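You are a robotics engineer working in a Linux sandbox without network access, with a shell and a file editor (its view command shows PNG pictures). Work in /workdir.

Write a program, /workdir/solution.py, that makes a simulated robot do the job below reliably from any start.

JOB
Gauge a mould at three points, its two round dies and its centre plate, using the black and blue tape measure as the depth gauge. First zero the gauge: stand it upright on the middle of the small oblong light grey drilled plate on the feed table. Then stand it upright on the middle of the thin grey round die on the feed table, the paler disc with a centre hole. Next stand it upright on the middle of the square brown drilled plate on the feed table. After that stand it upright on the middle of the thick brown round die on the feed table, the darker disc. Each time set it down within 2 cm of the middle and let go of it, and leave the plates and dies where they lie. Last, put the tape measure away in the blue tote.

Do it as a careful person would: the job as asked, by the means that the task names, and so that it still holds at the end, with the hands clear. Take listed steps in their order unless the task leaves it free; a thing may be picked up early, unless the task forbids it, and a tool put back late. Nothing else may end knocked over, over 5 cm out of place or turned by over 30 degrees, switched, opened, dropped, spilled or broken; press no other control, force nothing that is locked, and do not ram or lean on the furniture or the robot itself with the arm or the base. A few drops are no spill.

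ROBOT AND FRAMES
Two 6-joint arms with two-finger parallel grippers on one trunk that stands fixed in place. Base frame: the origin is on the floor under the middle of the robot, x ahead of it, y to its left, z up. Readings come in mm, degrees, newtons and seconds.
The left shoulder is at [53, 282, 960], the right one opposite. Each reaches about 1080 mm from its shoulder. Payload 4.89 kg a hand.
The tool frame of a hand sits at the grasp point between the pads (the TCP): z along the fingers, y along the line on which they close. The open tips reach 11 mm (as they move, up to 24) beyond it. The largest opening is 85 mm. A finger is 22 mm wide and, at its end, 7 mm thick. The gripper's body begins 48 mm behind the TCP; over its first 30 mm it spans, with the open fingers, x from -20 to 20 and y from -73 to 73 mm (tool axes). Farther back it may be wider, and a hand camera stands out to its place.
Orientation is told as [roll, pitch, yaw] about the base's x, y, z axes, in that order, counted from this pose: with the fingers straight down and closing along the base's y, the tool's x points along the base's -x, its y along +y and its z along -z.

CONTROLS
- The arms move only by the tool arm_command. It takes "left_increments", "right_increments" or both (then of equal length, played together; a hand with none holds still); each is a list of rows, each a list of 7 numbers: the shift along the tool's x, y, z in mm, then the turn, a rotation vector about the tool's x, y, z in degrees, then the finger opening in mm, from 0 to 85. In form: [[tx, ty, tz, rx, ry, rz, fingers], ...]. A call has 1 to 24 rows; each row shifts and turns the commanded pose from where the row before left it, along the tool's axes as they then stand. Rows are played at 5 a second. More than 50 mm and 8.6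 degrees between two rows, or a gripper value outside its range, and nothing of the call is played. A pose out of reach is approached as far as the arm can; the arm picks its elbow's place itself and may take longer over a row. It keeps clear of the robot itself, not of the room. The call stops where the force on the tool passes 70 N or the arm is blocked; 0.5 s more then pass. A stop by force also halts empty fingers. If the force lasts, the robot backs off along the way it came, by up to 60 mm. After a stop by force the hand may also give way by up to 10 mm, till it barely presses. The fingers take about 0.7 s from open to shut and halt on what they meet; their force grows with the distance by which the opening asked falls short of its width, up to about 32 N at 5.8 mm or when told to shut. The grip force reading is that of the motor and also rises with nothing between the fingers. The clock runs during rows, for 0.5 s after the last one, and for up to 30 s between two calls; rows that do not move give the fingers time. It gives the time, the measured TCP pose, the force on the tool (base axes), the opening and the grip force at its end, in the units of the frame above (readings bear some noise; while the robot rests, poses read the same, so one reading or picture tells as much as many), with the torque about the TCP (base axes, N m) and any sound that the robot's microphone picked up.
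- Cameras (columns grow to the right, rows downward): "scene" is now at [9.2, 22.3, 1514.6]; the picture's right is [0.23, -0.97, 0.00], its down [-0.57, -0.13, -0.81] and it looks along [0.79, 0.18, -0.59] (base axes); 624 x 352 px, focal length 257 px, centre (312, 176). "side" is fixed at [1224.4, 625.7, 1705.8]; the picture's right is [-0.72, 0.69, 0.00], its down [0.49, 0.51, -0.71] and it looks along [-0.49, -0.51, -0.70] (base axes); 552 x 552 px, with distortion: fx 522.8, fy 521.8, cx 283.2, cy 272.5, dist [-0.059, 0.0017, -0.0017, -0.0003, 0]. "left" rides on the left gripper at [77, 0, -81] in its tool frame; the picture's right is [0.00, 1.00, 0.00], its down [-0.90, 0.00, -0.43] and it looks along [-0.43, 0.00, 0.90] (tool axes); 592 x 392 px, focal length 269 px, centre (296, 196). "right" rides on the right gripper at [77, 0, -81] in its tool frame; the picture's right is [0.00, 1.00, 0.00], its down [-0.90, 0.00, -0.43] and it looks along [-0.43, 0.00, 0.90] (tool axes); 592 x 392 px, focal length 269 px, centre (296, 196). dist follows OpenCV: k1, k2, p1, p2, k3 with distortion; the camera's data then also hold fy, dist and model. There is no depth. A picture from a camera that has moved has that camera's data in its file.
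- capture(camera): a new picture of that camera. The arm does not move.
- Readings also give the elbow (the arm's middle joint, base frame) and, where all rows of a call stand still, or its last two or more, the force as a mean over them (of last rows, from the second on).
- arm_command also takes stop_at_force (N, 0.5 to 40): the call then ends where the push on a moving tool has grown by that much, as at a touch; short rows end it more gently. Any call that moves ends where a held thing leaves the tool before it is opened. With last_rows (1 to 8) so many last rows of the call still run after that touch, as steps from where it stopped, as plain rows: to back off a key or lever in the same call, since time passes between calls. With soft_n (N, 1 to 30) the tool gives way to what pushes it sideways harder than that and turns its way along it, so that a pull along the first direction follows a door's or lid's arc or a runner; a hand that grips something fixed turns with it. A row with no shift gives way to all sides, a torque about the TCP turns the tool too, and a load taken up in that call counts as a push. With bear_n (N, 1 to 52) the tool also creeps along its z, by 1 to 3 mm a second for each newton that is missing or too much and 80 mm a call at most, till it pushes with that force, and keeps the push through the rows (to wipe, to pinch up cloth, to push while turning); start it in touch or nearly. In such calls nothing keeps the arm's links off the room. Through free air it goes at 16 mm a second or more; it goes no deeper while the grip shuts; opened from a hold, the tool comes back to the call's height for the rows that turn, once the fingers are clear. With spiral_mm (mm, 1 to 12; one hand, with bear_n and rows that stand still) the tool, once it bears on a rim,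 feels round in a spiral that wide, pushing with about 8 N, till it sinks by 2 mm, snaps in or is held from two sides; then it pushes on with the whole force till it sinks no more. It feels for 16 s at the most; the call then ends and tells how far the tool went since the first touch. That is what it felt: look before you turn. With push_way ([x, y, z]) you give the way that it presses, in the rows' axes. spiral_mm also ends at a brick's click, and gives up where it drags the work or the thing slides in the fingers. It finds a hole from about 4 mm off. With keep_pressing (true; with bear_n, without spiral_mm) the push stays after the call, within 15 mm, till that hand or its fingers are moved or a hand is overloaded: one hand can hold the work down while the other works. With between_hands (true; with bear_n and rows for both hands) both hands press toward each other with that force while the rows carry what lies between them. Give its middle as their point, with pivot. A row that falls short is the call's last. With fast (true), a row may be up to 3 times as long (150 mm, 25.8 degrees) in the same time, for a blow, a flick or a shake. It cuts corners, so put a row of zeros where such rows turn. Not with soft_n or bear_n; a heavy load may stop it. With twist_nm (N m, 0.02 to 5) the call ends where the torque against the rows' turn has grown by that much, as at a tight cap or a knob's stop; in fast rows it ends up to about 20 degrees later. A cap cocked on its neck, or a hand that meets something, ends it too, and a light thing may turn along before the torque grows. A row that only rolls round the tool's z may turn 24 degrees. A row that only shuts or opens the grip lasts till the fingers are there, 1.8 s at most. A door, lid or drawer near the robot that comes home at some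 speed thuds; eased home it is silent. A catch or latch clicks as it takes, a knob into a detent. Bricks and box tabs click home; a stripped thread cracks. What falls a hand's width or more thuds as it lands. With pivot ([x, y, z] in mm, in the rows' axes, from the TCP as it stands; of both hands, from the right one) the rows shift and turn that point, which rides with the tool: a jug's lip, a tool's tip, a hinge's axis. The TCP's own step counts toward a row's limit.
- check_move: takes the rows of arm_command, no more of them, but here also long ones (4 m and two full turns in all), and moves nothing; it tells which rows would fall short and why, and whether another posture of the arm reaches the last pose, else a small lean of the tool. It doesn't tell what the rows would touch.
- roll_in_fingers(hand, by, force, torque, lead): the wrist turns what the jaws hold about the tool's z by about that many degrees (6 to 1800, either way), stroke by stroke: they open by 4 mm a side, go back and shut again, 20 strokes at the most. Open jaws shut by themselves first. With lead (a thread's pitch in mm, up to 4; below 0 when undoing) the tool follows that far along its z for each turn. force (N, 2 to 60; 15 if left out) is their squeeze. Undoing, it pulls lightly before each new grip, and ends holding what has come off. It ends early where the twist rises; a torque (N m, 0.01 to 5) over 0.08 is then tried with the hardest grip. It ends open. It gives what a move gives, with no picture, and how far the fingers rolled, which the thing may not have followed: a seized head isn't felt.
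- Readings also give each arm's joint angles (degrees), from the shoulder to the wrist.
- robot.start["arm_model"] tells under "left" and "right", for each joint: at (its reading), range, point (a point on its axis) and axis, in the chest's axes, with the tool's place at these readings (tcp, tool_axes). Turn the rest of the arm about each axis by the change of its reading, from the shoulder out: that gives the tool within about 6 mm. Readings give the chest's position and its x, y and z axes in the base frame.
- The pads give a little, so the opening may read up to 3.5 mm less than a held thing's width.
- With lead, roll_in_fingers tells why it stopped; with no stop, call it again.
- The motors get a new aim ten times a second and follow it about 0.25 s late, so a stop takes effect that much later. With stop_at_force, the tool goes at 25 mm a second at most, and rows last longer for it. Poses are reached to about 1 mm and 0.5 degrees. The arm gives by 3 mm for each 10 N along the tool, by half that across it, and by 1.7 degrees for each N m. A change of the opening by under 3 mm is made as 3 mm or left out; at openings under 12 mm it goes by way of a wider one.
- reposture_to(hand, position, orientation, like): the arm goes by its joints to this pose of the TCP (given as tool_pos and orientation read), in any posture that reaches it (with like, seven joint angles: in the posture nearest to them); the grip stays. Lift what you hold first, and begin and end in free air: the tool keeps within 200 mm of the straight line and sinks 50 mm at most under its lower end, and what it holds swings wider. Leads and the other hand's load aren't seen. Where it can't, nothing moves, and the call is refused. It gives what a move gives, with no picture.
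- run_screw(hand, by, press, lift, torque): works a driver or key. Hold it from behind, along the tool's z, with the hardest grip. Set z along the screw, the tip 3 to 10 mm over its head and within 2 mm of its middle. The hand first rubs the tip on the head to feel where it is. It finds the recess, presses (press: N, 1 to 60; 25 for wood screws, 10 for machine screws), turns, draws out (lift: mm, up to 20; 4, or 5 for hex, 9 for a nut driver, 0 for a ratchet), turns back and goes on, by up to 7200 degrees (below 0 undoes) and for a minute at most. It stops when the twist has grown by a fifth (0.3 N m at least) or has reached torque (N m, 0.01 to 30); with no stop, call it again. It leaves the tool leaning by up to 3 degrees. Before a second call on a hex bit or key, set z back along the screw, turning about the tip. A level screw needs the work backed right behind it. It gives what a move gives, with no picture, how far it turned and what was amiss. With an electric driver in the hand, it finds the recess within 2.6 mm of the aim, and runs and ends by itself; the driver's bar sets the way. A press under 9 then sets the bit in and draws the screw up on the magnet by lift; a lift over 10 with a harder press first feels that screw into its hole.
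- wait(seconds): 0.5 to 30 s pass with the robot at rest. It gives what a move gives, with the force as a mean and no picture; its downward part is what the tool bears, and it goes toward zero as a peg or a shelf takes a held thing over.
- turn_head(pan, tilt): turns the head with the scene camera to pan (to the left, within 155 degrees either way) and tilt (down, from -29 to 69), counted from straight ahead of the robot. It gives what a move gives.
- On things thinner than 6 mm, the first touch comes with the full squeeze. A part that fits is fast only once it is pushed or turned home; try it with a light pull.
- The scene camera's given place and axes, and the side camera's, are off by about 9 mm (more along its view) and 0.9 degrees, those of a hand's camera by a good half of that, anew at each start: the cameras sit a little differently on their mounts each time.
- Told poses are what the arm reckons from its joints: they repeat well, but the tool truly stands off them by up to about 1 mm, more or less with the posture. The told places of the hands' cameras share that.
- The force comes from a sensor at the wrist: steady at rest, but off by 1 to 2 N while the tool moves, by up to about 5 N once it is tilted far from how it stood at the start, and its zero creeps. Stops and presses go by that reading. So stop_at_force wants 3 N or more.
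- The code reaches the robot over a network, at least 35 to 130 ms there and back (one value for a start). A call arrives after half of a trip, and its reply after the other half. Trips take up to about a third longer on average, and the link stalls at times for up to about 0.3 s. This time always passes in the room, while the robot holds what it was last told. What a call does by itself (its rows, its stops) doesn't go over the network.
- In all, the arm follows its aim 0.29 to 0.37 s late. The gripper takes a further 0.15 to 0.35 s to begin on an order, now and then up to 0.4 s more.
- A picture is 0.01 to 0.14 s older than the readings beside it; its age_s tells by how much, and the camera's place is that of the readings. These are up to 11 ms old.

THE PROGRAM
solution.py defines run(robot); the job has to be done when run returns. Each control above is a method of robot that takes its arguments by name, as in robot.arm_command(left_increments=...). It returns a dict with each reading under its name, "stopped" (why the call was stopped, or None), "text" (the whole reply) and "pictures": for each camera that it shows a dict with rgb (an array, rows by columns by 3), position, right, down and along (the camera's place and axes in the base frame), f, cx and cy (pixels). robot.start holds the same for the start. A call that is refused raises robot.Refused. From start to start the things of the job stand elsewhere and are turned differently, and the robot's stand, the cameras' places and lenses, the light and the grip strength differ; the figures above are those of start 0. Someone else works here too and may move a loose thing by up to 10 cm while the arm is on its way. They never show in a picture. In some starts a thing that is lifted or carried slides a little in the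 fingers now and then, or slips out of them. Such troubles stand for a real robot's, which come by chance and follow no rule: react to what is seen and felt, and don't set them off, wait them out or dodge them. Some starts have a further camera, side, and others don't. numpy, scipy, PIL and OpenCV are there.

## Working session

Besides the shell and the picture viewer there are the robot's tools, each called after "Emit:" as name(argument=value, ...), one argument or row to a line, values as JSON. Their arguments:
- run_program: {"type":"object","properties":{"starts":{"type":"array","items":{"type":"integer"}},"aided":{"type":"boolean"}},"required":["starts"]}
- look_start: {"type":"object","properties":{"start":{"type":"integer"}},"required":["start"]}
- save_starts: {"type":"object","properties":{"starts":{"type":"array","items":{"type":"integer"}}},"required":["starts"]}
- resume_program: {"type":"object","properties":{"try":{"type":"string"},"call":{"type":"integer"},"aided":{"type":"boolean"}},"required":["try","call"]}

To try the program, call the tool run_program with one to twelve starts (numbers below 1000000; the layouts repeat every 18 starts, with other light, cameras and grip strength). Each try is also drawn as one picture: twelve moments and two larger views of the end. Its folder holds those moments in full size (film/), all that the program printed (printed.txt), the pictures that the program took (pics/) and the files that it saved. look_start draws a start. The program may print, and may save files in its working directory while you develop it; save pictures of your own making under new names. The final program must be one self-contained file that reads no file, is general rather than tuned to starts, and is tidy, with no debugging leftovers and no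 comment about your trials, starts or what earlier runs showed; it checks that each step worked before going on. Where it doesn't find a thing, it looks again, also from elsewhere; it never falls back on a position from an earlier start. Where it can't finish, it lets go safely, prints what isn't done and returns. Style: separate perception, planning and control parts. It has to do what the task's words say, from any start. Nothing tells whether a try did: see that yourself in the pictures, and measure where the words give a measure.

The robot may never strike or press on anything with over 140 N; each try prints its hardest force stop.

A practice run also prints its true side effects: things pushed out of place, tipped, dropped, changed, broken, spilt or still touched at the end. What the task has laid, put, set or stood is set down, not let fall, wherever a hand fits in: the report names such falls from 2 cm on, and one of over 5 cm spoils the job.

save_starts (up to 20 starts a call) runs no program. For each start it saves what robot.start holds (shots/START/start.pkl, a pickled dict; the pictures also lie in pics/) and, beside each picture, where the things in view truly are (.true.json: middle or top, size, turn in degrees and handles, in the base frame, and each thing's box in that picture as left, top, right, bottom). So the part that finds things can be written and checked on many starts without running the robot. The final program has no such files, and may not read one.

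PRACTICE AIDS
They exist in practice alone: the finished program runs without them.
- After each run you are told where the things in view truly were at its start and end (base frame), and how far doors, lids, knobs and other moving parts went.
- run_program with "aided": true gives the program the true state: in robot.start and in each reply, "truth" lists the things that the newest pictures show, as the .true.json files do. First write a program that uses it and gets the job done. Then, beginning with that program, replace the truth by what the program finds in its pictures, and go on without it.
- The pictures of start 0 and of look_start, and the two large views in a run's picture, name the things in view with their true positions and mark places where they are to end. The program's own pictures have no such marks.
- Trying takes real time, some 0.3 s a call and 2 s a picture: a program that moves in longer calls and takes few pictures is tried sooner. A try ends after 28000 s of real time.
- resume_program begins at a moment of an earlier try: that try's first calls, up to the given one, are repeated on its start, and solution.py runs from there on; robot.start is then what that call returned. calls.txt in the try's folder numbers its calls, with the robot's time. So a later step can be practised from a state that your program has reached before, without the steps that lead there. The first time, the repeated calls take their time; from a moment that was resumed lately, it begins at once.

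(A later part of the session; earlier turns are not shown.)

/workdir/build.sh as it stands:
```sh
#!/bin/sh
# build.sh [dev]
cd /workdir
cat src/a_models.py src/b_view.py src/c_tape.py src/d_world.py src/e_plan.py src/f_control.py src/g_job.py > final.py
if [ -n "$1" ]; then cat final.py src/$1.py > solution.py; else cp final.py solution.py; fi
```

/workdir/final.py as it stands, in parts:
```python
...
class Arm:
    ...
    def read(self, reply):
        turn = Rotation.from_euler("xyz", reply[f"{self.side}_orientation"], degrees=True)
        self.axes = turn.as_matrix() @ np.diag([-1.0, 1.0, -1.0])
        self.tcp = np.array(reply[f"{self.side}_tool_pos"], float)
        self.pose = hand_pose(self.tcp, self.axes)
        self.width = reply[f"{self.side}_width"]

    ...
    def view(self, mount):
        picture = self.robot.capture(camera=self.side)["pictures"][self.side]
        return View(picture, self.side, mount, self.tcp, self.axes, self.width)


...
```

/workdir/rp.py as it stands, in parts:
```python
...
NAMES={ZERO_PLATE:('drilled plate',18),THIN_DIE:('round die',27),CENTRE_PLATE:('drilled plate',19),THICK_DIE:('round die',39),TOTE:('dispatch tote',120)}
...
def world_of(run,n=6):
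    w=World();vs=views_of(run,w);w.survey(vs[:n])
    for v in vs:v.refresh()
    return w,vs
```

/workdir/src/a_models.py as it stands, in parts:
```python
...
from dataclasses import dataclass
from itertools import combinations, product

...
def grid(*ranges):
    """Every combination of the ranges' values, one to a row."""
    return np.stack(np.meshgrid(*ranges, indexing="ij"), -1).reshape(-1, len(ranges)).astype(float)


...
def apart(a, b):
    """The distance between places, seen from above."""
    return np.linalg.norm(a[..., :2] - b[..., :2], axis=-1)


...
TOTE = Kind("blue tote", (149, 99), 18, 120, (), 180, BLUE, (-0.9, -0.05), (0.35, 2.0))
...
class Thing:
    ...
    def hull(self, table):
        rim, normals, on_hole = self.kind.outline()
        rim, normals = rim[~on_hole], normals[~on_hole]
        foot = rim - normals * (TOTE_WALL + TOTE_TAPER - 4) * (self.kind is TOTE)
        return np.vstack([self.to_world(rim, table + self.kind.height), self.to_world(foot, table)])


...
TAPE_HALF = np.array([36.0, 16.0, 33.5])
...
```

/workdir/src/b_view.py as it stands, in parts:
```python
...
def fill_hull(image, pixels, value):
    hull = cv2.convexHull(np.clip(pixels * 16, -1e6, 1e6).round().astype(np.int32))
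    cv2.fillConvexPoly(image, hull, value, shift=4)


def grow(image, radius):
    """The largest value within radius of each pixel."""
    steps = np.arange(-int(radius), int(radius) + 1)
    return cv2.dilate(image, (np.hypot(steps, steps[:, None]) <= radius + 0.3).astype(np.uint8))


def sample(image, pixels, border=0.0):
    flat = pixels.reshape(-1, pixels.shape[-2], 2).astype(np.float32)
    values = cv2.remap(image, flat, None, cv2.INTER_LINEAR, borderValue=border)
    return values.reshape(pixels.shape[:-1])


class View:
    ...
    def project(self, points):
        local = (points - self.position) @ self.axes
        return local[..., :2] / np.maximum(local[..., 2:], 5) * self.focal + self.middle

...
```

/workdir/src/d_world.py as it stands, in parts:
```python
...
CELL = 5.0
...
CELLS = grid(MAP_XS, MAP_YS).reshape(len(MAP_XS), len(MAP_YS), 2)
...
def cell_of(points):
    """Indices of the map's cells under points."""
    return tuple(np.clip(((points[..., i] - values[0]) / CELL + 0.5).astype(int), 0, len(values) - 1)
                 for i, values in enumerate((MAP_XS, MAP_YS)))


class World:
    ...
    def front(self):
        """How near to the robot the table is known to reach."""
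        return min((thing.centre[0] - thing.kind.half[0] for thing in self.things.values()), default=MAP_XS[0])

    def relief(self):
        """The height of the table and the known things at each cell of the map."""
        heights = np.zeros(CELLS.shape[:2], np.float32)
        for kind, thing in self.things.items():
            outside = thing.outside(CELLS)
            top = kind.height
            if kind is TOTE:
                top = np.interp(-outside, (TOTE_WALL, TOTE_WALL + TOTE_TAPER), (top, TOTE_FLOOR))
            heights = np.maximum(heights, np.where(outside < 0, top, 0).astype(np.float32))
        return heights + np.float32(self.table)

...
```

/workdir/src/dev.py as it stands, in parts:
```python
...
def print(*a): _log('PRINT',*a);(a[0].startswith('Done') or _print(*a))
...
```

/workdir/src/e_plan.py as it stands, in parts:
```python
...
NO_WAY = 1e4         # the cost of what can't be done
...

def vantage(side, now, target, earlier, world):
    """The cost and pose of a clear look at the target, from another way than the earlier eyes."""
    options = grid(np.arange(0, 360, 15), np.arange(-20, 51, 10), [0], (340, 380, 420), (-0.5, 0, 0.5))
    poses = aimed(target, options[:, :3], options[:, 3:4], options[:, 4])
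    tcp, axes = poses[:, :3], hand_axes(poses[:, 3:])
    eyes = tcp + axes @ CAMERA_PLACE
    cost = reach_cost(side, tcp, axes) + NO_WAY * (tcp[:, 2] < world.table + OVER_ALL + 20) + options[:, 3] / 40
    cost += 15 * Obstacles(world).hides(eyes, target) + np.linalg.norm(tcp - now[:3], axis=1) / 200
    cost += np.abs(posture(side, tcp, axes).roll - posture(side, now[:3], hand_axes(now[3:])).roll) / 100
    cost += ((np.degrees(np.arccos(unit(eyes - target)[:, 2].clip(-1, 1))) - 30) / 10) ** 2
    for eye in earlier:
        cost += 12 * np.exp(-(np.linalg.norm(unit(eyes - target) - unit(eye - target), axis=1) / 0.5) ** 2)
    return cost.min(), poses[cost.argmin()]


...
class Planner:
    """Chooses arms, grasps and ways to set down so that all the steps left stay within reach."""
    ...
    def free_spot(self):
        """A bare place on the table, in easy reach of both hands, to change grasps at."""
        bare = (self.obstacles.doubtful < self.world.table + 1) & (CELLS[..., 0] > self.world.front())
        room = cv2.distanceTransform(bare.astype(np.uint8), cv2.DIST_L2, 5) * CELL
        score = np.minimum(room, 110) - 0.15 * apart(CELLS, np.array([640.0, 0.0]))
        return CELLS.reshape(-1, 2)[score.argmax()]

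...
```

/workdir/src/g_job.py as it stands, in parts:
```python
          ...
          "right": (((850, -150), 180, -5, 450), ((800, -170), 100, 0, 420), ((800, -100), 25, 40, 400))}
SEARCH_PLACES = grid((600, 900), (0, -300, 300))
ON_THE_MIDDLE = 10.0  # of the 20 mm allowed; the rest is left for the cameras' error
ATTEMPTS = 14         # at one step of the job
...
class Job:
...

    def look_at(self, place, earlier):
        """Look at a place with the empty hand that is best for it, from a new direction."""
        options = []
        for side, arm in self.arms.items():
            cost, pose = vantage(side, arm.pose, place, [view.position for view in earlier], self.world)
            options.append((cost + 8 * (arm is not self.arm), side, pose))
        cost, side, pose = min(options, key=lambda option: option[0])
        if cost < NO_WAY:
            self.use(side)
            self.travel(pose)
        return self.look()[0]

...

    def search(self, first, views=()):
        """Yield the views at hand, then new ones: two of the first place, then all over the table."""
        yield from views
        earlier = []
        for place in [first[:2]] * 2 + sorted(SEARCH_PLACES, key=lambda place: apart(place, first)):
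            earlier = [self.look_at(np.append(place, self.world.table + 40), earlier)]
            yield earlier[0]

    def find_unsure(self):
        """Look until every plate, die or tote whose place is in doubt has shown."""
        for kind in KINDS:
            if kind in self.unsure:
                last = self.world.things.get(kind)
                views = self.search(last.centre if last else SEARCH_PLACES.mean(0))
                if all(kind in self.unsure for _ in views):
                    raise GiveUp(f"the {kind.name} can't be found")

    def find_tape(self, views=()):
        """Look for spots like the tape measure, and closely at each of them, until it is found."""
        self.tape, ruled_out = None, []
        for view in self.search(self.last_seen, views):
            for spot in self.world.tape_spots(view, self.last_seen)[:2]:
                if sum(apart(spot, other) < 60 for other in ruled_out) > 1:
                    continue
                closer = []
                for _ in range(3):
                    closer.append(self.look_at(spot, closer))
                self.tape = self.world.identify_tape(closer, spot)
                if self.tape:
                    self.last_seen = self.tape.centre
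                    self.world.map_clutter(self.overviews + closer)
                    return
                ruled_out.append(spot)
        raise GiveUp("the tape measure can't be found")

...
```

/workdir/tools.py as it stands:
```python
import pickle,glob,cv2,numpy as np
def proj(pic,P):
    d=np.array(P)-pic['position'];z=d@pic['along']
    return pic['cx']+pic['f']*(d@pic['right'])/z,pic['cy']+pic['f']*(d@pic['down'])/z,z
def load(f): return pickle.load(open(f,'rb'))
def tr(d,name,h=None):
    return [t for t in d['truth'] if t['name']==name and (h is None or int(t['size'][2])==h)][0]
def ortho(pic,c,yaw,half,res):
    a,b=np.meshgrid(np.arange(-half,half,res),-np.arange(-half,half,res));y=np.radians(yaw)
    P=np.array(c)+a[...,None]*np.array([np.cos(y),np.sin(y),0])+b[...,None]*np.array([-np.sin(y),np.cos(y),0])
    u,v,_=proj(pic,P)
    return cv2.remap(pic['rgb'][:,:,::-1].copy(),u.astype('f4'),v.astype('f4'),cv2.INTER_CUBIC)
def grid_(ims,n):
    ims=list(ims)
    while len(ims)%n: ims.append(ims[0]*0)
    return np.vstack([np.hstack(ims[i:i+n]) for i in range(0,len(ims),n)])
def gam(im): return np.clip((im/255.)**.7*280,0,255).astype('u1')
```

```bash
cd /workdir && cat rp.py pp.py tp.py; for s in 3 6 9; do echo == $s; cat runs/008_start$s/log.txt | cut -c1-220; done
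```

```text
from final import *
from tools import load,grid_,gam
import time,sys
NAMES={ZERO_PLATE:('drilled plate',18),THIN_DIE:('round die',27),CENTRE_PLATE:('drilled plate',19),THICK_DIE:('round die',39),TOTE:('dispatch tote',120)}
def views_of(run,w):
    R=load(run+'/rec.pkl');last=R[0];out=[];T={}
    for r in R[1:]:
        if r.get('pictures'):
            side,p=list(r['pictures'].items())[0];p=dict(p,rgb=cv2.imdecode(p['rgb'],1))
            A=Rotation.from_euler('xyz',last[side+'_orientation'],degrees=True).as_matrix()@np.diag([-1.,1,-1])
            v=View(p,side,w.mounts[side],np.array(last[side+'_tool_pos']),A,last[side+'_width']);v.rgb=p['rgb']
            for t in r.get('truth') or []:
                if 'size' in t:T[t['name'],int(t['size'][2])]=t
            v.truth=dict(T);v.width=last[side+'_width'];out.append(v)
        else: last=r
    return out
def world_of(run,n=6):
    w=World();vs=views_of(run,w);w.survey(vs[:n])
    for v in vs:v.refresh()
    return w,vs
from tools import *
import sys
R=[r for r in load(sys.argv[1]+'/rec.pkl') if r.get('pictures')]
ims=[]
for i in map(int,sys.argv[2:]):
    p=list(R[i-1]['pictures'].values())[0];im=gam(cv2.imdecode(p['rgb'],1)[:,:,::-1]).copy();cv2.putText(im,str(i),(5,20),0,.7,(0,255,255),2);ims.append(im)
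if len(ims)>4: ims=[cv2.resize(i,None,fx=.75,fy=.75,interpolation=cv2.INTER_AREA) for i in ims]
cv2.imwrite('viz/b.png',grid_(ims,min(len(ims),3 if len(ims)>4 else 2)))
from final import *
import json,glob,time,sys
NAMES={ZERO_PLATE:('drilled plate',18),THIN_DIE:('round die',27),CENTRE_PLATE:('drilled plate',19),THICK_DIE:('round die',39),TOTE:('dispatch tote',120)}
def layout(i):
    T={}
    for f in glob.glob(f'shots/{i}/pics/*.true.json'):
        for t in json.load(open(f))['things']:
            if 'size' in t:T[t['name'],int(t['size'][2])]=t
    w=World();w.clutter[:]=0;
    for k in KINDS:
        if NAMES[k] not in T: return None,None
        t=T[NAMES[k]];w.things[k]=Thing(k,np.array(t['centre'][:2]),t['yaw'])
    t=T['tape measure',67]
    return w,Tape(np.array(t['centre'])+[0,0,.5],about_z(t['yaw']))
def sim(w,tape,goals,side='right'):
    out=[];goals=list(goals)
    for _ in range(9):
        if not goals:break
        P=Planner(w);m=P.move(tape,goals,side,[])
        if not m: out.append('NONE');break
        side=m.side;p=holding(tape,m.grasp);e=P.ending(m,p);q=holding(e,m.grasp)
        path=route(side,p,raised(q,CLEARANCE+120*(m.goals[0] is TOTE)),P.obstacles,loaded_balls(m.grasp))
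        bot=max(held(x,m.grasp).bottom for x in path)-780
        st=max(posture(side,x[:3],hand_axes(x[3:])).stretch for x in (p,q))
        out.append(f"{side[0]}{int(m.grasp.width)}{'s' if m.grasp.cost in(8,20,22) else ''} {p[3]:.0f}/{p[4]:.0f}>{path[-1,3]:.0f}/{q[4]:.0f} h{bot:.0f} s{st:.0f}"+('' if m.goals[0] is not FREE_SPOT else ' SPOT'))
        tape=e
        if m.goals[0] is not FREE_SPOT:goals.pop(0)
    return out
if __name__=='__main__':
  for i in range(18):
    w,tape=layout(i)
    if not w: print(i,'incomplete');continue
    t=time.time();o=sim(w,tape,KINDS);print(i,' | '.join(o),'%.1fs'%(time.time()-t))
== 3
  30.3 c15 p6 survey 778.9 front 591.9 {'right': [-3.2, -1.7, 2.2, -0.0, 0.0, -0.2], 'left': [-2.4, -3.4, -1.8, 0.5, -0.2, -0.6]} {'light': [-0.1, -1.3], 'thin': [0.0, -0.6], 'square': [-0.5, -0.1], 'thick': [-0.5, -0.6]
  37.7 c17 p7   look right {'light': [-0.3, -1.2], 'thin': [0.2, 0.7], 'square': [-1.0, 1.2], 'thick': [-0.5, 0.2]}
  42.7 c19 p8   look right {'light': [0.6, -0.6], 'thin': [0.5, -0.5], 'square': [-0.4, -0.1], 'thick': [-0.6, -0.4], 'blue': [-0.8, -2.1]}
  47.7 c21 p9   look right {'light': [0.0, -0.3], 'thick': [-0.2, 0.1]}
  47.7 c21 p9   identify [682.4, -42.3, 812.4] [682.3, -43.4, 812.4] yaw -90 tilt 0 err [-0.7, -0.4, -0.6] true yaw -90.0 tilt 1 0.93
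  47.7 c21 p9 move right 32.0 0 [682.3, -41.6, 817.5, -89.9, 20.0, 0.0] light grey plate
  56.0 c23 p10   look right {'light': [-0.4, -0.7], 'square': [-0.7, 0.8]}
  56.0 c23 p10   confirm [681.9, -43.3, 812.4] yaw -90 tilt 0 err [-1.1, -0.3, -0.6] true yaw -90.0 tilt 1 0.99
  63.5 c26 p10   ending [634.0, -189.9, 835.5, -105.0, 20.0, 0.0]
  67.8 c29 p11   look right {'light': [-0.3, 0.3], 'thin': [0.5, -0.5]}
  70.0 c31 p12   look right {'light': [-0.3, 0.3], 'thin': [0.5, -0.5]}
  75.0 c33 p12   stop stopped in row 15 (right hand): the force on the tool changed by as much as [634.8, -188.1, 835.3] [0.3, 0.2, -1.9] 31.9
  78.6 c36 p13   look right {'light': [-0.4, 0.4], 'thin': [-0.8, 0.7]}
  78.6 c36 p13   confirm [633.4, -188.9, 830.4] yaw -106 tilt 0 err [-0.6, 0.1, -0.6] true yaw -105.0 tilt 1 0.98
  78.6 c36 p13 is_at light grey plate True 1.6 true 2.0
  78.6 c36 p13 PRINT Done: light grey plate.
  78.6 c36 p13 move right 32.0 0 [633.9, -187.1, 835.5, -105.6, 20.0, 0.0] thin grey die
  81.2 c38 p14   look right {'light': [-0.2, 0.4], 'thin': [-0.5, 0.7]}
  81.2 c38 p14   confirm [633.5, -189.1, 830.4] yaw -105 tilt 0 err [-0.5, -0.1, -0.6] true yaw -105.0 tilt 1 0.98
  88.1 c41 p14   ending [799.5, -292.7, 844.5, -120.0, 20.0, 0.0]
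  93.5 c44 p15   look right {'light': [-1.1, -0.7], 'thin': [-0.2, 1.2]}
  95.6 c46 p16   look right {'light': [-1.9, 0.6], 'thin': [-0.2, 1.2]}
  99.4 c47 p16   stop stopped in row 14 (right hand): the force on the tool changed by as much as [799.4, -292.4, 845.3] [0.1, 0.5, -2.2] 31.9
 103.0 c50 p17   look right {'light': [-1.1, 0.2], 'thin': [0.3, 0.6], 'square': [-0.7, 0.8]}
 103.0 c50 p17   confirm [797.1, -293.3, 839.4] yaw -120 tilt 0 err [-0.9, 0.7, -0.6] true yaw -120.0 tilt 0 0.99
 103.0 c50 p17 is_at thin grey die True 2.5 true 1.4
 103.0 c50 p17 PRINT Done: thin grey die.
 103.0 c50 p17 move right 32.0 0 [796.2, -294.9, 844.5, 59.9, 20.0, 0.0] square brown plate
 111.5 c53 p18   look right {'light': [-0.9, -1.0], 'thin': [-0.4, -2.1], 'square': [-0.2, -0.8]}
 111.5 c53 p18   confirm [798.1, -294.3, 839.4] yaw -120 tilt 0 err [0.1, -0.3, -0.6] true yaw -120.0 tilt 0 0.98
 118.8 c56 p18   ending [922.9, -144.4, 836.5, 60.0, 20.0, 0.0]
 123.5 c59 p19   look right {'square': [0.5, -0.6]}
 125.7 c61 p20   look right {'square': [0.6, -0.9]}
 129.4 c62 p20   stop stopped in row 15 (right hand): the force on the tool changed by as much as [922.7, -144.2, 836.4] [-0.1, 0.5, -1.9] 31.9
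 133.3 c65 p21   look right {'square': [0.3, -1.0], 'thick': [-0.0, -1.3]}
 133.3 c65 p21   confirm [923.7, -142.8, 831.4] yaw -119 tilt 0 err [0.7, -0.8, -0.6] true yaw -120.0 tilt 1 0.98
 133.3 c65 p21 is_at square brown plate True 0.6 true 1.0
 133.3 c65 p21 PRINT Done: square brown plate.
 133.3 c65 p21 move right 32.0 0 [922.8, -144.4, 836.5, 60.7, 20.0, -0.0] thick brown die
 135.8 c67 p22   look right {'square': [0.3, -0.7], 'thick': [-0.1, -0.9]}
 135.8 c67 p22   confirm [923.6, -142.5, 831.4] yaw -120 tilt 0 err [0.6, -0.5, -0.6] true yaw -120.0 tilt 1 0.98
 143.2 c70 p22   ending [779.4, 26.3, 856.5, 75.0, 20.0, 0.0]
 148.6 c73 p23   look right {'square': [0.3, -0.7], 'thick': [0.5, -1.3]}
 150.8 c75 p24   look right {}
 154.7 c76 p24   stop stopped in row 15 (right hand): the force on the tool changed by as much as [779.0, 25.5, 856.7] [-0.3, 0.4, -1.8] 31.9
 158.2 c79 p25   look right {'thick': [0.5, -2.2], 'blue': [-0.8, -2.1]}
 158.2 c79 p25   confirm [779.8, 27.5, 851.4] yaw -104 tilt 0 err [0.8, -0.5, -1.6] true yaw -105.0 tilt 0 0.98
 158.2 c79 p25 is_at thick brown die True 1.0 true 1.4
 158.2 c79 p25 PRINT Done: thick brown die.
 158.2 c79 p25 move left 32.0 0 [780.2, 29.3, 856.5, -104.4, 20.0, 0.0] blue tote
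 170.5 c83 p26   look left {'square': [-1.2, 0.7], 'thick': [0.2, 0.2]}
 170.5 c83 p26   confirm [778.5, 27.6, 851.4] yaw -105 tilt 0 err [-0.5, -0.4, -1.6] true yaw -105.0 tilt 0 0.96
 177.4 c86 p26   ending [771.9, 268.3, 821.5, -135.0, 20.0, 0.0]
 183.9 c89 p27   look left {'thick': [-0.3, 0.6], 'blue': [-0.6, -0.5]}
 186.6 c90 p27     follow left 18 to [771.8, 269.0, 852.9, -135.1, 19.9, 0.2] top 970.0 err [-0.2, -0.9, -0.6] 31.9 None
 190.2 c91 p27   stop stopped in row 15 (left hand): the force on the tool changed by as much as  [771.4, 268.3, 820.9] [0.9, -0.7, -2.1] 31.9
 193.7 c94 p28   look left {}
 193.7 c94 p28   confirm [768.8, 266.1, 816.4] yaw -135 tilt 0 err [-2.2, -1.9, -0.6] true yaw -135.0 tilt 1 0.95
 198.1 c97 p29   look left {'thick': [-0.2, -0.3], 'blue': [-1.1, -1.3]}
 198.1 c97 p29 is_at blue tote True 23.7 true 22.6
 198.1 c97 p29 PRINT Done: blue tote.
== 6
  31.1 c15 p6 survey 779.5 front 535.0 {'right': [2.6, -3.3, 1.4, -0.1, 0.1, 0.0], 'left': [-2.3, -4.4, -2.1, -0.1, 0.2, -0.2]} {'light': [0.0, -0.8], 'thin': [-0.2, -0.7], 'square': [-0.1, -0.7], 'thick': [-0.4, -1.0]}
  40.8 c17 p7   look right {'light': [0.0, -0.8], 'thin': [0.2, -0.7], 'square': [0.2, -0.9], 'thick': [-0.1, -1.6]}
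  45.8 c19 p8   look right {'light': [0.3, -1.6], 'thin': [0.0, -0.8], 'square': [0.2, -0.7], 'thick': [-0.1, -0.6]}
  50.2 c21 p9   look right {'light': [0.8, -1.0], 'thin': [0.2, -0.8], 'square': [-0.8, -1.2], 'thick': [-0.3, -0.9]}
  55.0 c23 p10   look right {'light': [1.0, -0.4], 'thin': [0.9, -0.4], 'square': [0.7, -0.7], 'thick': [-0.3, -0.9]}
  58.4 c25 p11   look right {'light': [0.5, -0.4], 'thin': [0.0, -0.6]}
  63.3 c27 p12   look right {'light': [0.8, -1.3]}
  68.5 c29 p13   look right {'light': [0.1, -0.8], 'thin': [0.3, -0.9], 'square': [0.5, -2.9]}
  73.7 c31 p14   look right {'light': [-0.5, -1.4], 'thin': [0.0, -1.1], 'square': [0.2, -0.6], 'thick': [-0.2, -0.4]}
  73.7 c31 p14 PRINT Stopping: the blue tote can't be found. Not done: light grey plate, thin grey die, square brown plate, thick brown die, blue tote.
== 9
  30.7 c15 p6 survey 778.4 front 528.2 {'right': [-1.5, 7.0, 4.6, -0.2, 0.2, -0.1], 'left': [-3.1, 2.8, 9.0, 0.2, -0.2, -0.2]} {'light': [0.7, -1.2], 'thin': [0.6, -0.9], 'square': [0.4, -0.9], 'thick': [0.1, -1.0], 'blu
  38.9 c17 p7   look right {'light': [1.1, -1.2], 'thin': [1.1, -0.5], 'square': [0.4, -0.1], 'thick': [-0.1, -0.1]}
  44.4 c19 p8   look right {'light': [1.1, -0.7], 'thin': [0.5, 0.1], 'square': [0.8, -0.1], 'thick': [0.6, -0.3], 'blue': [1.2, -2.3]}
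  48.1 c21 p9   look right {'light': [0.6, -0.5], 'square': [0.8, -0.6], 'thick': [0.3, -0.8], 'blue': [1.2, -2.3]}
  48.1 c21 p9   identify [717.7, -51.6, 811.9] [714.6, -52.7, 811.9] yaw -89 tilt 0 err [-0.4, -0.7, -1.1] true yaw -90.0 tilt 1 0.92
  48.1 c21 p9 move right 32.0 0 [714.6, -54.5, 817.0, 90.5, 20.0, -0.0] light grey plate
  62.1 c24 p10   look right {'light': [0.6, -0.5], 'thick': [-0.3, -0.4]}
  62.1 c24 p10   confirm [714.9, -52.4, 811.9] yaw -90 tilt 0 err [-0.1, -0.4, -1.1] true yaw -90.0 tilt 1 0.98
  69.6 c27 p10   ending [637.2, -199.3, 835.0, 75.0, 20.0, 0.0]
  75.4 c30 p11   look right {'light': [0.5, -0.3]}
  77.5 c32 p12   look right {'square': [0.8, -0.6]}
  81.1 c33 p12   stop stopped in row 14 (right hand): the force on the tool changed by as much as [637.3, -199.2, 835.1] [0.4, 0.2, -1.6] 32.1
  84.6 c36 p13   look right {'light': [0.9, -0.6], 'square': [0.8, -0.6]}
  84.6 c36 p13   confirm [637.7, -196.4, 829.9] yaw -105 tilt 0 err [0.7, -0.4, -1.1] true yaw -105.0 tilt 1 0.97
  84.6 c36 p13 is_at light grey plate True 1.3 true 1.0
  84.6 c36 p13 PRINT Done: light grey plate.
  84.6 c36 p13 move right 32.0 0 [637.2, -198.2, 835.0, 75.3, 20.0, 0.0] thin grey die
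  87.1 c38 p14   look right {'light': [0.9, -0.4], 'thin': [0.5, 0.1], 'square': [-0.3, 0.1]}
  87.1 c38 p14   confirm [637.8, -196.1, 829.9] yaw -105 tilt 0 err [0.8, -0.1, -1.1] true yaw -105.0 tilt 1 0.97
  94.8 c41 p14   ending [858.6, -306.5, 844.0, 60.0, 20.0, 0.0]
 100.9 c44 p15   look right {'light': [0.9, -0.4], 'thin': [0.1, -1.8]}
 103.1 c45 p15     follow right 18 to [858.7, -305.8, 875.8, 60.2, 20.1, -0.1] top 892.8 err [0.1, 0.7, -0.2] 32.1 None
 103.1 c46 p16   look right {'square': [0.7, -1.6]}
 108.3 c48 p16   stop stopped in row 14 (right hand): the force on the tool changed by as much as [858.3, -308.3, 844.8] [0.0, 0.1, -0.8] 32.1
 112.0 c51 p17   look right {'light': [0.1, -0.6], 'thin': [0.3, -1.8], 'square': [0.6, -1.3]}
 112.0 c51 p17   confirm [858.5, -307.0, 838.9] yaw -119 tilt 0 err [0.5, 0.0, -1.1] true yaw -120.0 tilt 1 0.97
 112.0 c51 p17 is_at thin grey die True 0.9 true 2.2
 112.0 c51 p17 PRINT Done: thin grey die.
 112.0 c51 p17 move right 32.0 0 [857.6, -308.6, 844.0, 60.6, 20.0, 0.0] square brown plate
 114.4 c53 p18   look right {'light': [0.4, -0.7], 'thin': [0.6, -1.8], 'square': [0.8, -1.3]}
 114.4 c53 p18   confirm [858.6, -306.8, 838.9] yaw -119 tilt 0 err [0.6, 0.2, -1.1] true yaw -120.0 tilt 1 0.97
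 121.2 c56 p18   ending [851.3, -135.1, 836.0, 75.0, 20.0, 0.0]
 125.8 c59 p19   look right {'square': [0.6, -0.5]}
 127.9 c61 p20   look right {'square': [0.9, -0.5], 'thick': [-0.3, -0.4]}
 131.5 c62 p20   stop stopped in row 14 (right hand): the force on the tool changed by as much as [850.7, -135.2, 836.6] [-0.2, 0.7, -1.8] 32.1
 135.0 c65 p21   look right {'square': [0.8, -0.6], 'thick': [1.0, -0.8]}
 135.0 c65 p21   confirm [851.1, -132.0, 830.9] yaw -104 tilt 0 err [0.1, -0.0, -1.1] true yaw -105.0 tilt 1 0.98
 135.0 c65 p21 is_at square brown plate True 0.9 true 0.0
 135.0 c65 p21 PRINT Done: square brown plate.
 135.0 c65 p21 move right 32.0 0 [850.4, -134.6, 835.6, 75.5, 30.0, 0.0] thick brown die
 137.6 c67 p22   look right {'square': [0.8, -0.2], 'thick': [0.7, -0.7]}
 137.6 c67 p22   confirm [851.1, -131.7, 830.9] yaw -105 tilt 0 err [0.1, 0.3, -1.1] true yaw -105.0 tilt 1 0.98
 144.9 c70 p22   ending [829.7, 19.6, 855.6, 90.0, 30.0, -0.0]
 149.2 c73 p23   look right {'thick': [0.6, -0.9]}
 151.5 c75 p24   look right {}
 155.3 c76 p24   stop stopped in row 15 (right hand): the force on the tool changed by as much as [829.9, 20.1, 855.7] [1.1, 1.4, -1.4] 32.4
 159.0 c79 p25   look right {'square': [0.8, -0.2], 'thick': [0.6, -0.9]}
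 159.0 c79 p25   confirm [829.5, 22.5, 850.9] yaw -89 tilt 0 err [0.5, 0.5, -2.1] true yaw -90.0 tilt 0 0.98
 159.0 c79 p25 is_at thick brown die True 0.4 true 1.0
 159.0 c79 p25 PRINT Done: thick brown die.
 159.0 c79 p25 move left 32.0 0 [829.5, 24.3, 856.0, -89.4, 20.0, 0.0] blue tote
 171.7 c83 p26   look left {'square': [-0.0, -0.2], 'thick': [0.2, 0.1]}
 171.7 c83 p26   confirm [828.9, 22.0, 850.9] yaw -90 tilt 0 err [-0.1, -0.0, -2.1] true yaw -90.0 tilt 0 0.99
 178.8 c86 p26   ending [697.4, 263.8, 821.0, -30.0, 20.0, 0.0]
 185.8 c89 p27   look left {'blue': [0.3, -1.6]}
 188.5 c90 p27     follow left 18 to [696.4, 263.3, 852.6, -29.8, 20.0, 0.1] top 969.0 err [-0.1, -1.2, -0.4] 32.1 None
 191.7 c91 p27   stop stopped in row 13 (left hand): the force on the tool changed by as much as  [696.2, 263.9, 825.1] [-0.2, -0.2, -2.0] 32.1
 195.4 c94 p28   look left {}
 195.4 c94 p28   confirm [700.2, 260.9, 815.9] yaw -30 tilt 0 err [2.2, -2.1, -1.1] true yaw -30.0 tilt 1 0.93
 199.8 c97 p29   look left {'blue': [0.2, -0.9]}
 199.8 c97 p29 is_at blue tote True 24.0 true 22.0
 199.8 c97 p29 PRINT Done: blue tote.
```

```bash
cd /workdir && ls shots/0 shots/0/pics 2>/dev/null; python3 - <<'E'
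import json,glob
for i in range(18):
    f=sorted(glob.glob(f'shots/{i}/**/*scene.true.json',recursive=True))
    d={}
    for g in sorted(glob.glob(f'shots/{i}/**/*.true.json',recursive=True)):
        j=json.load(open(g))
        L=j if isinstance(j,list) else j.get('things',j)
        for t in L:
            if 'size' in t: d[t['name'],int(t['size'][2])]=t
    print(i,' '.join(f"{k[0].split()[-1]}{k[1]}({t['centre'][0]:.0f},{t['centre'][1]:.0f},{t['yaw']:.0f})" for k,t in sorted(d.items())))
E
```

```text
shots/0:
pics
start.pkl

shots/0/pics:
000_left.json
000_left.png
000_left.true.json
000_right.json
000_right.png
000_right.true.json
000_scene.json
000_scene.png
000_scene.true.json
000_side.json
000_side.png
000_side.true.json
0 tote120(812,374,64) plate18(697,-165,82) plate19(940,-90,-90) die27(951,-242,-102) die39(797,106,124) measure67(771,-66,-90)
1 tote120(696,364,-91) plate18(697,-107,-120) plate19(918,-89,-12) die27(890,-230,-90) die39(907,156,109) measure67(847,47,-90)
2 tote120(688,286,37) plate18(675,-254,-133) plate19(840,-140,-90) die27(917,-275,95) die39(777,26,-75) measure67(733,-100,-90)
3 tote120(793,273,-80) plate18(634,-191,-17) plate19(924,-142,-11) die27(799,-295,93) die39(780,29,9) measure67(683,-43,-90)
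4 tote120(652,297,-58) plate18(632,-264,131) plate19(840,-140,-90) lid13(930,405,-90) die27(906,-291,29) die39(843,36,-74) measure67(710,-121,-90)
5 tote120(726,208,-178) plate18(603,-207,177) plate19(840,-140,-90) die27(856,-309,-20) die39(843,19,-114) measure67(734,-64,-90)
6 tote120(675,387,74) plate18(577,-130,-132) plate19(840,-40,-90) die27(834,-201,138) die39(831,117,-175) measure67(625,100,-90)
7 tote120(745,367,-1) plate18(669,-135,-54) plate19(890,-40,-90) die27(888,-215,-44) die39(946,114,27) measure67(684,15,-90)
8 tote120(679,388,-7) plate18(644,-189,-88) plate19(890,-90,-90) die27(787,-258,-160) die39(904,92,97) measure67(751,26,-90)
9 tote120(676,262,-82) plate18(637,-197,-135) plate19(851,-132,-113) die27(859,-305,-161) die39(829,23,-172) measure67(715,-52,-90)
10 tote120(729,271,176) plate18(753,-212,84) plate19(890,-90,-90) die27(968,-242,52) die39(858,57,-176) measure67(726,-53,-90)
11 tote120(640,300,-92) plate18(592,-246,-95) plate19(823,-143,-90) die27(810,-311,-118) die39(846,20,-168) measure67(709,-124,-90)
12 tote120(777,231,97) plate18(732,-259,-157) plate19(890,-140,-90) die27(905,-286,-83) die39(890,0,-90) measure67(780,-90,-90)
13 tote120(725,402,-91) plate18(636,-124,117) plate19(827,-36,-10) lid13(980,505,-90) die27(796,-217,81) die39(919,129,-100) measure67(667,66,-90)
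14 tote120(588,302,-66) plate18(602,-238,91) plate19(771,-118,-175) lid13(830,405,-90) die27(812,-270,2) die39(783,43,133) cup90(825,310,-90) measure67(530,-63,-90) bottle213(830,405,-90)
15 tote120(739,382,90) plate18(730,-110,-90) plate19(952,-85,-121) die27(747,-239,91) die39(926,95,96) measure67(729,68,-90)
16 tote120(649,286,13) plate18(656,-189,-76) plate19(840,-140,-90) die27(850,-310,67) die39(788,70,-14) measure67(584,-77,-90)
17 tote120(443,243,70) plate18(454,-237,-40) plate19(640,-140,-90) lid13(730,405,-90) die27(738,-306,-175) die39(684,40,43) measure67(496,-68,-90)
```

```bash
cd /workdir && python3 pp.py runs/008_start6 1 2 3 7 8 9 10 13 14
```

```text
(no output)
```

View /workdir/viz/b.png

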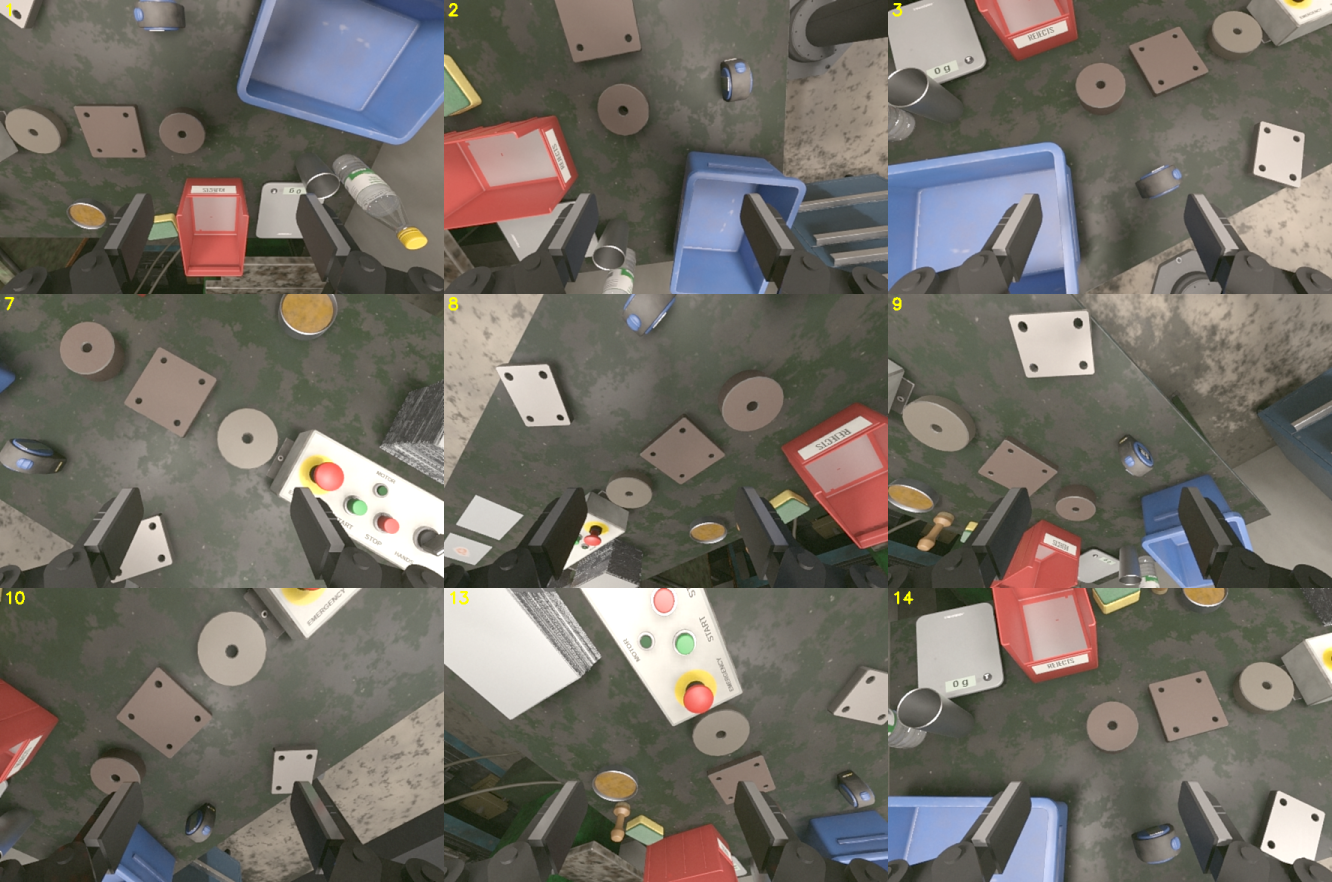

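```bash
cd /workdir && python3 - <<'E'
import re
def sub(f,a,b):
    s=open(f).read(); assert s.count(a)==1,(f,a,s.count(a)); open(f,'w').write(s.replace(a,b))
sub('src/d_world.py','''    def relief(self):''','''    def surely_table(self):
        """The cells that lie well in between the things on the table."""
        feet = np.vstack([thing.hull(self.table) for thing in self.things.values()])
        between = np.zeros(CELLS.shape[:2], np.uint8)
        fill_hull(between, np.column_stack(cell_of(feet[feet[:, 2] == self.table])[::-1]), 1)
        return grow(1 - between, 30 / CELL) == 0

    def likely_place(self, kind, views):
        """Where to look for a thing first: where it last lay; for the tote, where most blue shows."""
        if kind in self.things:
            return self.things[kind].centre
        if kind is not TOTE:
            return CELLS.mean((0, 1))
        points = np.dstack([CELLS, np.full(CELLS.shape[:2], self.table + TOTE.height / 2)])
        blue = sum(sample(view.blue, view.project(points)) for view in views)
        return CELLS.reshape(-1, 2)[cv2.GaussianBlur(blue, (0, 0), 80 / CELL).argmax()]

    def relief(self):''')
sub('src/e_plan.py','''def vantage(side, now, target, earlier, world):
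    """The cost and pose of a clear look at the target, from another way than the earlier eyes."""
    options = grid(np.arange(0, 360, 15), np.arange(-20, 51, 10), [0], (340, 380, 420), (-0.5, 0, 0.5))''','''def vantage(side, now, target, distance, earlier, world):
    """The cost and pose of a clear look at the target, from another way than the earlier eyes."""
    distances = distance + np.array([0, 40, 80])
    options = grid(np.arange(0, 360, 15), np.arange(-20, 51, 10), [0], distances, (-0.5, 0, 0.5))''')
sub('src/e_plan.py','''        bare = (self.obstacles.doubtful < self.world.table + 1) & (CELLS[..., 0] > self.world.front())
        room = cv2.distanceTransform(bare.astype(np.uint8), cv2.DIST_L2, 5) * CELL
        score = np.minimum(room, 110) - 0.15 * apart(CELLS, np.array([640.0, 0.0]))
''','''        bare = self.obstacles.doubtful < self.world.table + 1
        room = cv2.distanceTransform(bare.astype(np.uint8), cv2.DIST_L2, 5) * CELL
        score = np.minimum(room, 110) - 0.15 * apart(CELLS, np.array([640.0, 0.0]))
        score -= NO_WAY * ~self.world.surely_table()
''')
sub('src/g_job.py','''    def look_at(self, place, earlier):''','''    def look_at(self, place, earlier, distance=NEAR_LOOK):''')
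sub('src/g_job.py','''            cost, pose = vantage(side, arm.pose, place, [view.position for view in earlier], self.world)
''','''            eyes = [view.position for view in earlier]
            cost, pose = vantage(side, arm.pose, place, distance, eyes, self.world)
''')
sub('src/g_job.py','''    def search(self, first, views=()):
        """Yield the views at hand, then new ones: two of the first place, then all over the table."""
        yield from views
        earlier = []
        for place in [first[:2]] * 2 + sorted(SEARCH_PLACES, key=lambda place: apart(place, first)):
            earlier = [self.look_at(np.append(place, self.world.table + 40), earlier)]
            yield earlier[0]
''','''    def search(self, first, height, distance):
        """Yield new views: three of the first place, then one of each part of the table."""
        earlier = []
        for place in [first[:2]] * 3 + sorted(SEARCH_PLACES, key=lambda place: apart(place, first)):
            target = np.append(place, self.world.table + height)
            earlier = earlier[-1:] + [self.look_at(target, earlier, distance)]
            yield earlier[-1]
''')
sub('src/g_job.py','''                last = self.world.things.get(kind)
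                views = self.search(last.centre if last else SEARCH_PLACES.mean(0))
''','''                place = self.world.likely_place(kind, self.overviews)
                views = self.search(place, kind.height, FAR_LOOK if kind is TOTE else NEAR_LOOK)
''')
sub('src/g_job.py','''        for view in self.search(self.last_seen, views):''','''        for view in chain(views, self.search(self.last_seen, TAPE_HALF[2], NEAR_LOOK)):''')
sub('src/g_job.py','''SEARCH_PLACES = grid((600, 900), (0, -300, 300))
''','''SEARCH_PLACES = grid((550, 850), (0, -300, 300))
NEAR_LOOK, FAR_LOOK = 340.0, 460.0  # from how far to look at a small thing, and at the tote
''')
sub('src/a_models.py','from itertools import combinations, product','from itertools import chain, combinations, product')
E
./build.sh dev && cat > t8.py <<'E'
from rp import *
import glob
for run in sorted(glob.glob('runs/008_start*')):
    w,vs=world_of(run)
    t=vs[-1].truth[NAMES[TOTE]]['centre']
    th=w.things.pop(TOTE,None)
    print(run,t,w.likely_place(TOTE,vs[:6]),th is not None)
    if th: w.things[TOTE]=th
    P=Planner(w);s=P.free_spot();bare=P.obstacles.doubtful<w.table+1
    room=cv2.distanceTransform(bare.astype(np.uint8),cv2.DIST_L2,5)*CELL
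    print('   spot',s,room[cell_of(s)])
E
python3 t8.py
```

```text
runs/008_start10 [729.0, 271.0, 840.0] [785. 265.] True
   spot [670.   0.] 141.89148
runs/008_start11 [640.0, 300.0, 840.0] [665. 245.] True
   spot [640.   0.] 139.89148
runs/008_start3 [793.0, 273.0, 840.0] [825. 245.] True
   spot [645. -35.] 90.89149
runs/008_start4 [652.0, 297.0, 840.0] [705. 250.] True
   spot [640.   0.] 115.9845
runs/008_start5 [726.0, 208.0, 840.0] [770. 200.] True
   spot [640. -15.] 110.0
runs/008_start6 [675.0, 387.0, 840.0] [705. 395.] False
   spot [670.  -5.] 100.0
runs/008_start8 [679.0, 388.0, 840.0] [750. 400.] True
   spot [640.   0.] 140.0
runs/008_start9 [676.0, 262.0, 840.0] [705. 215.] True
   spot [640. -15.] 110.0
```

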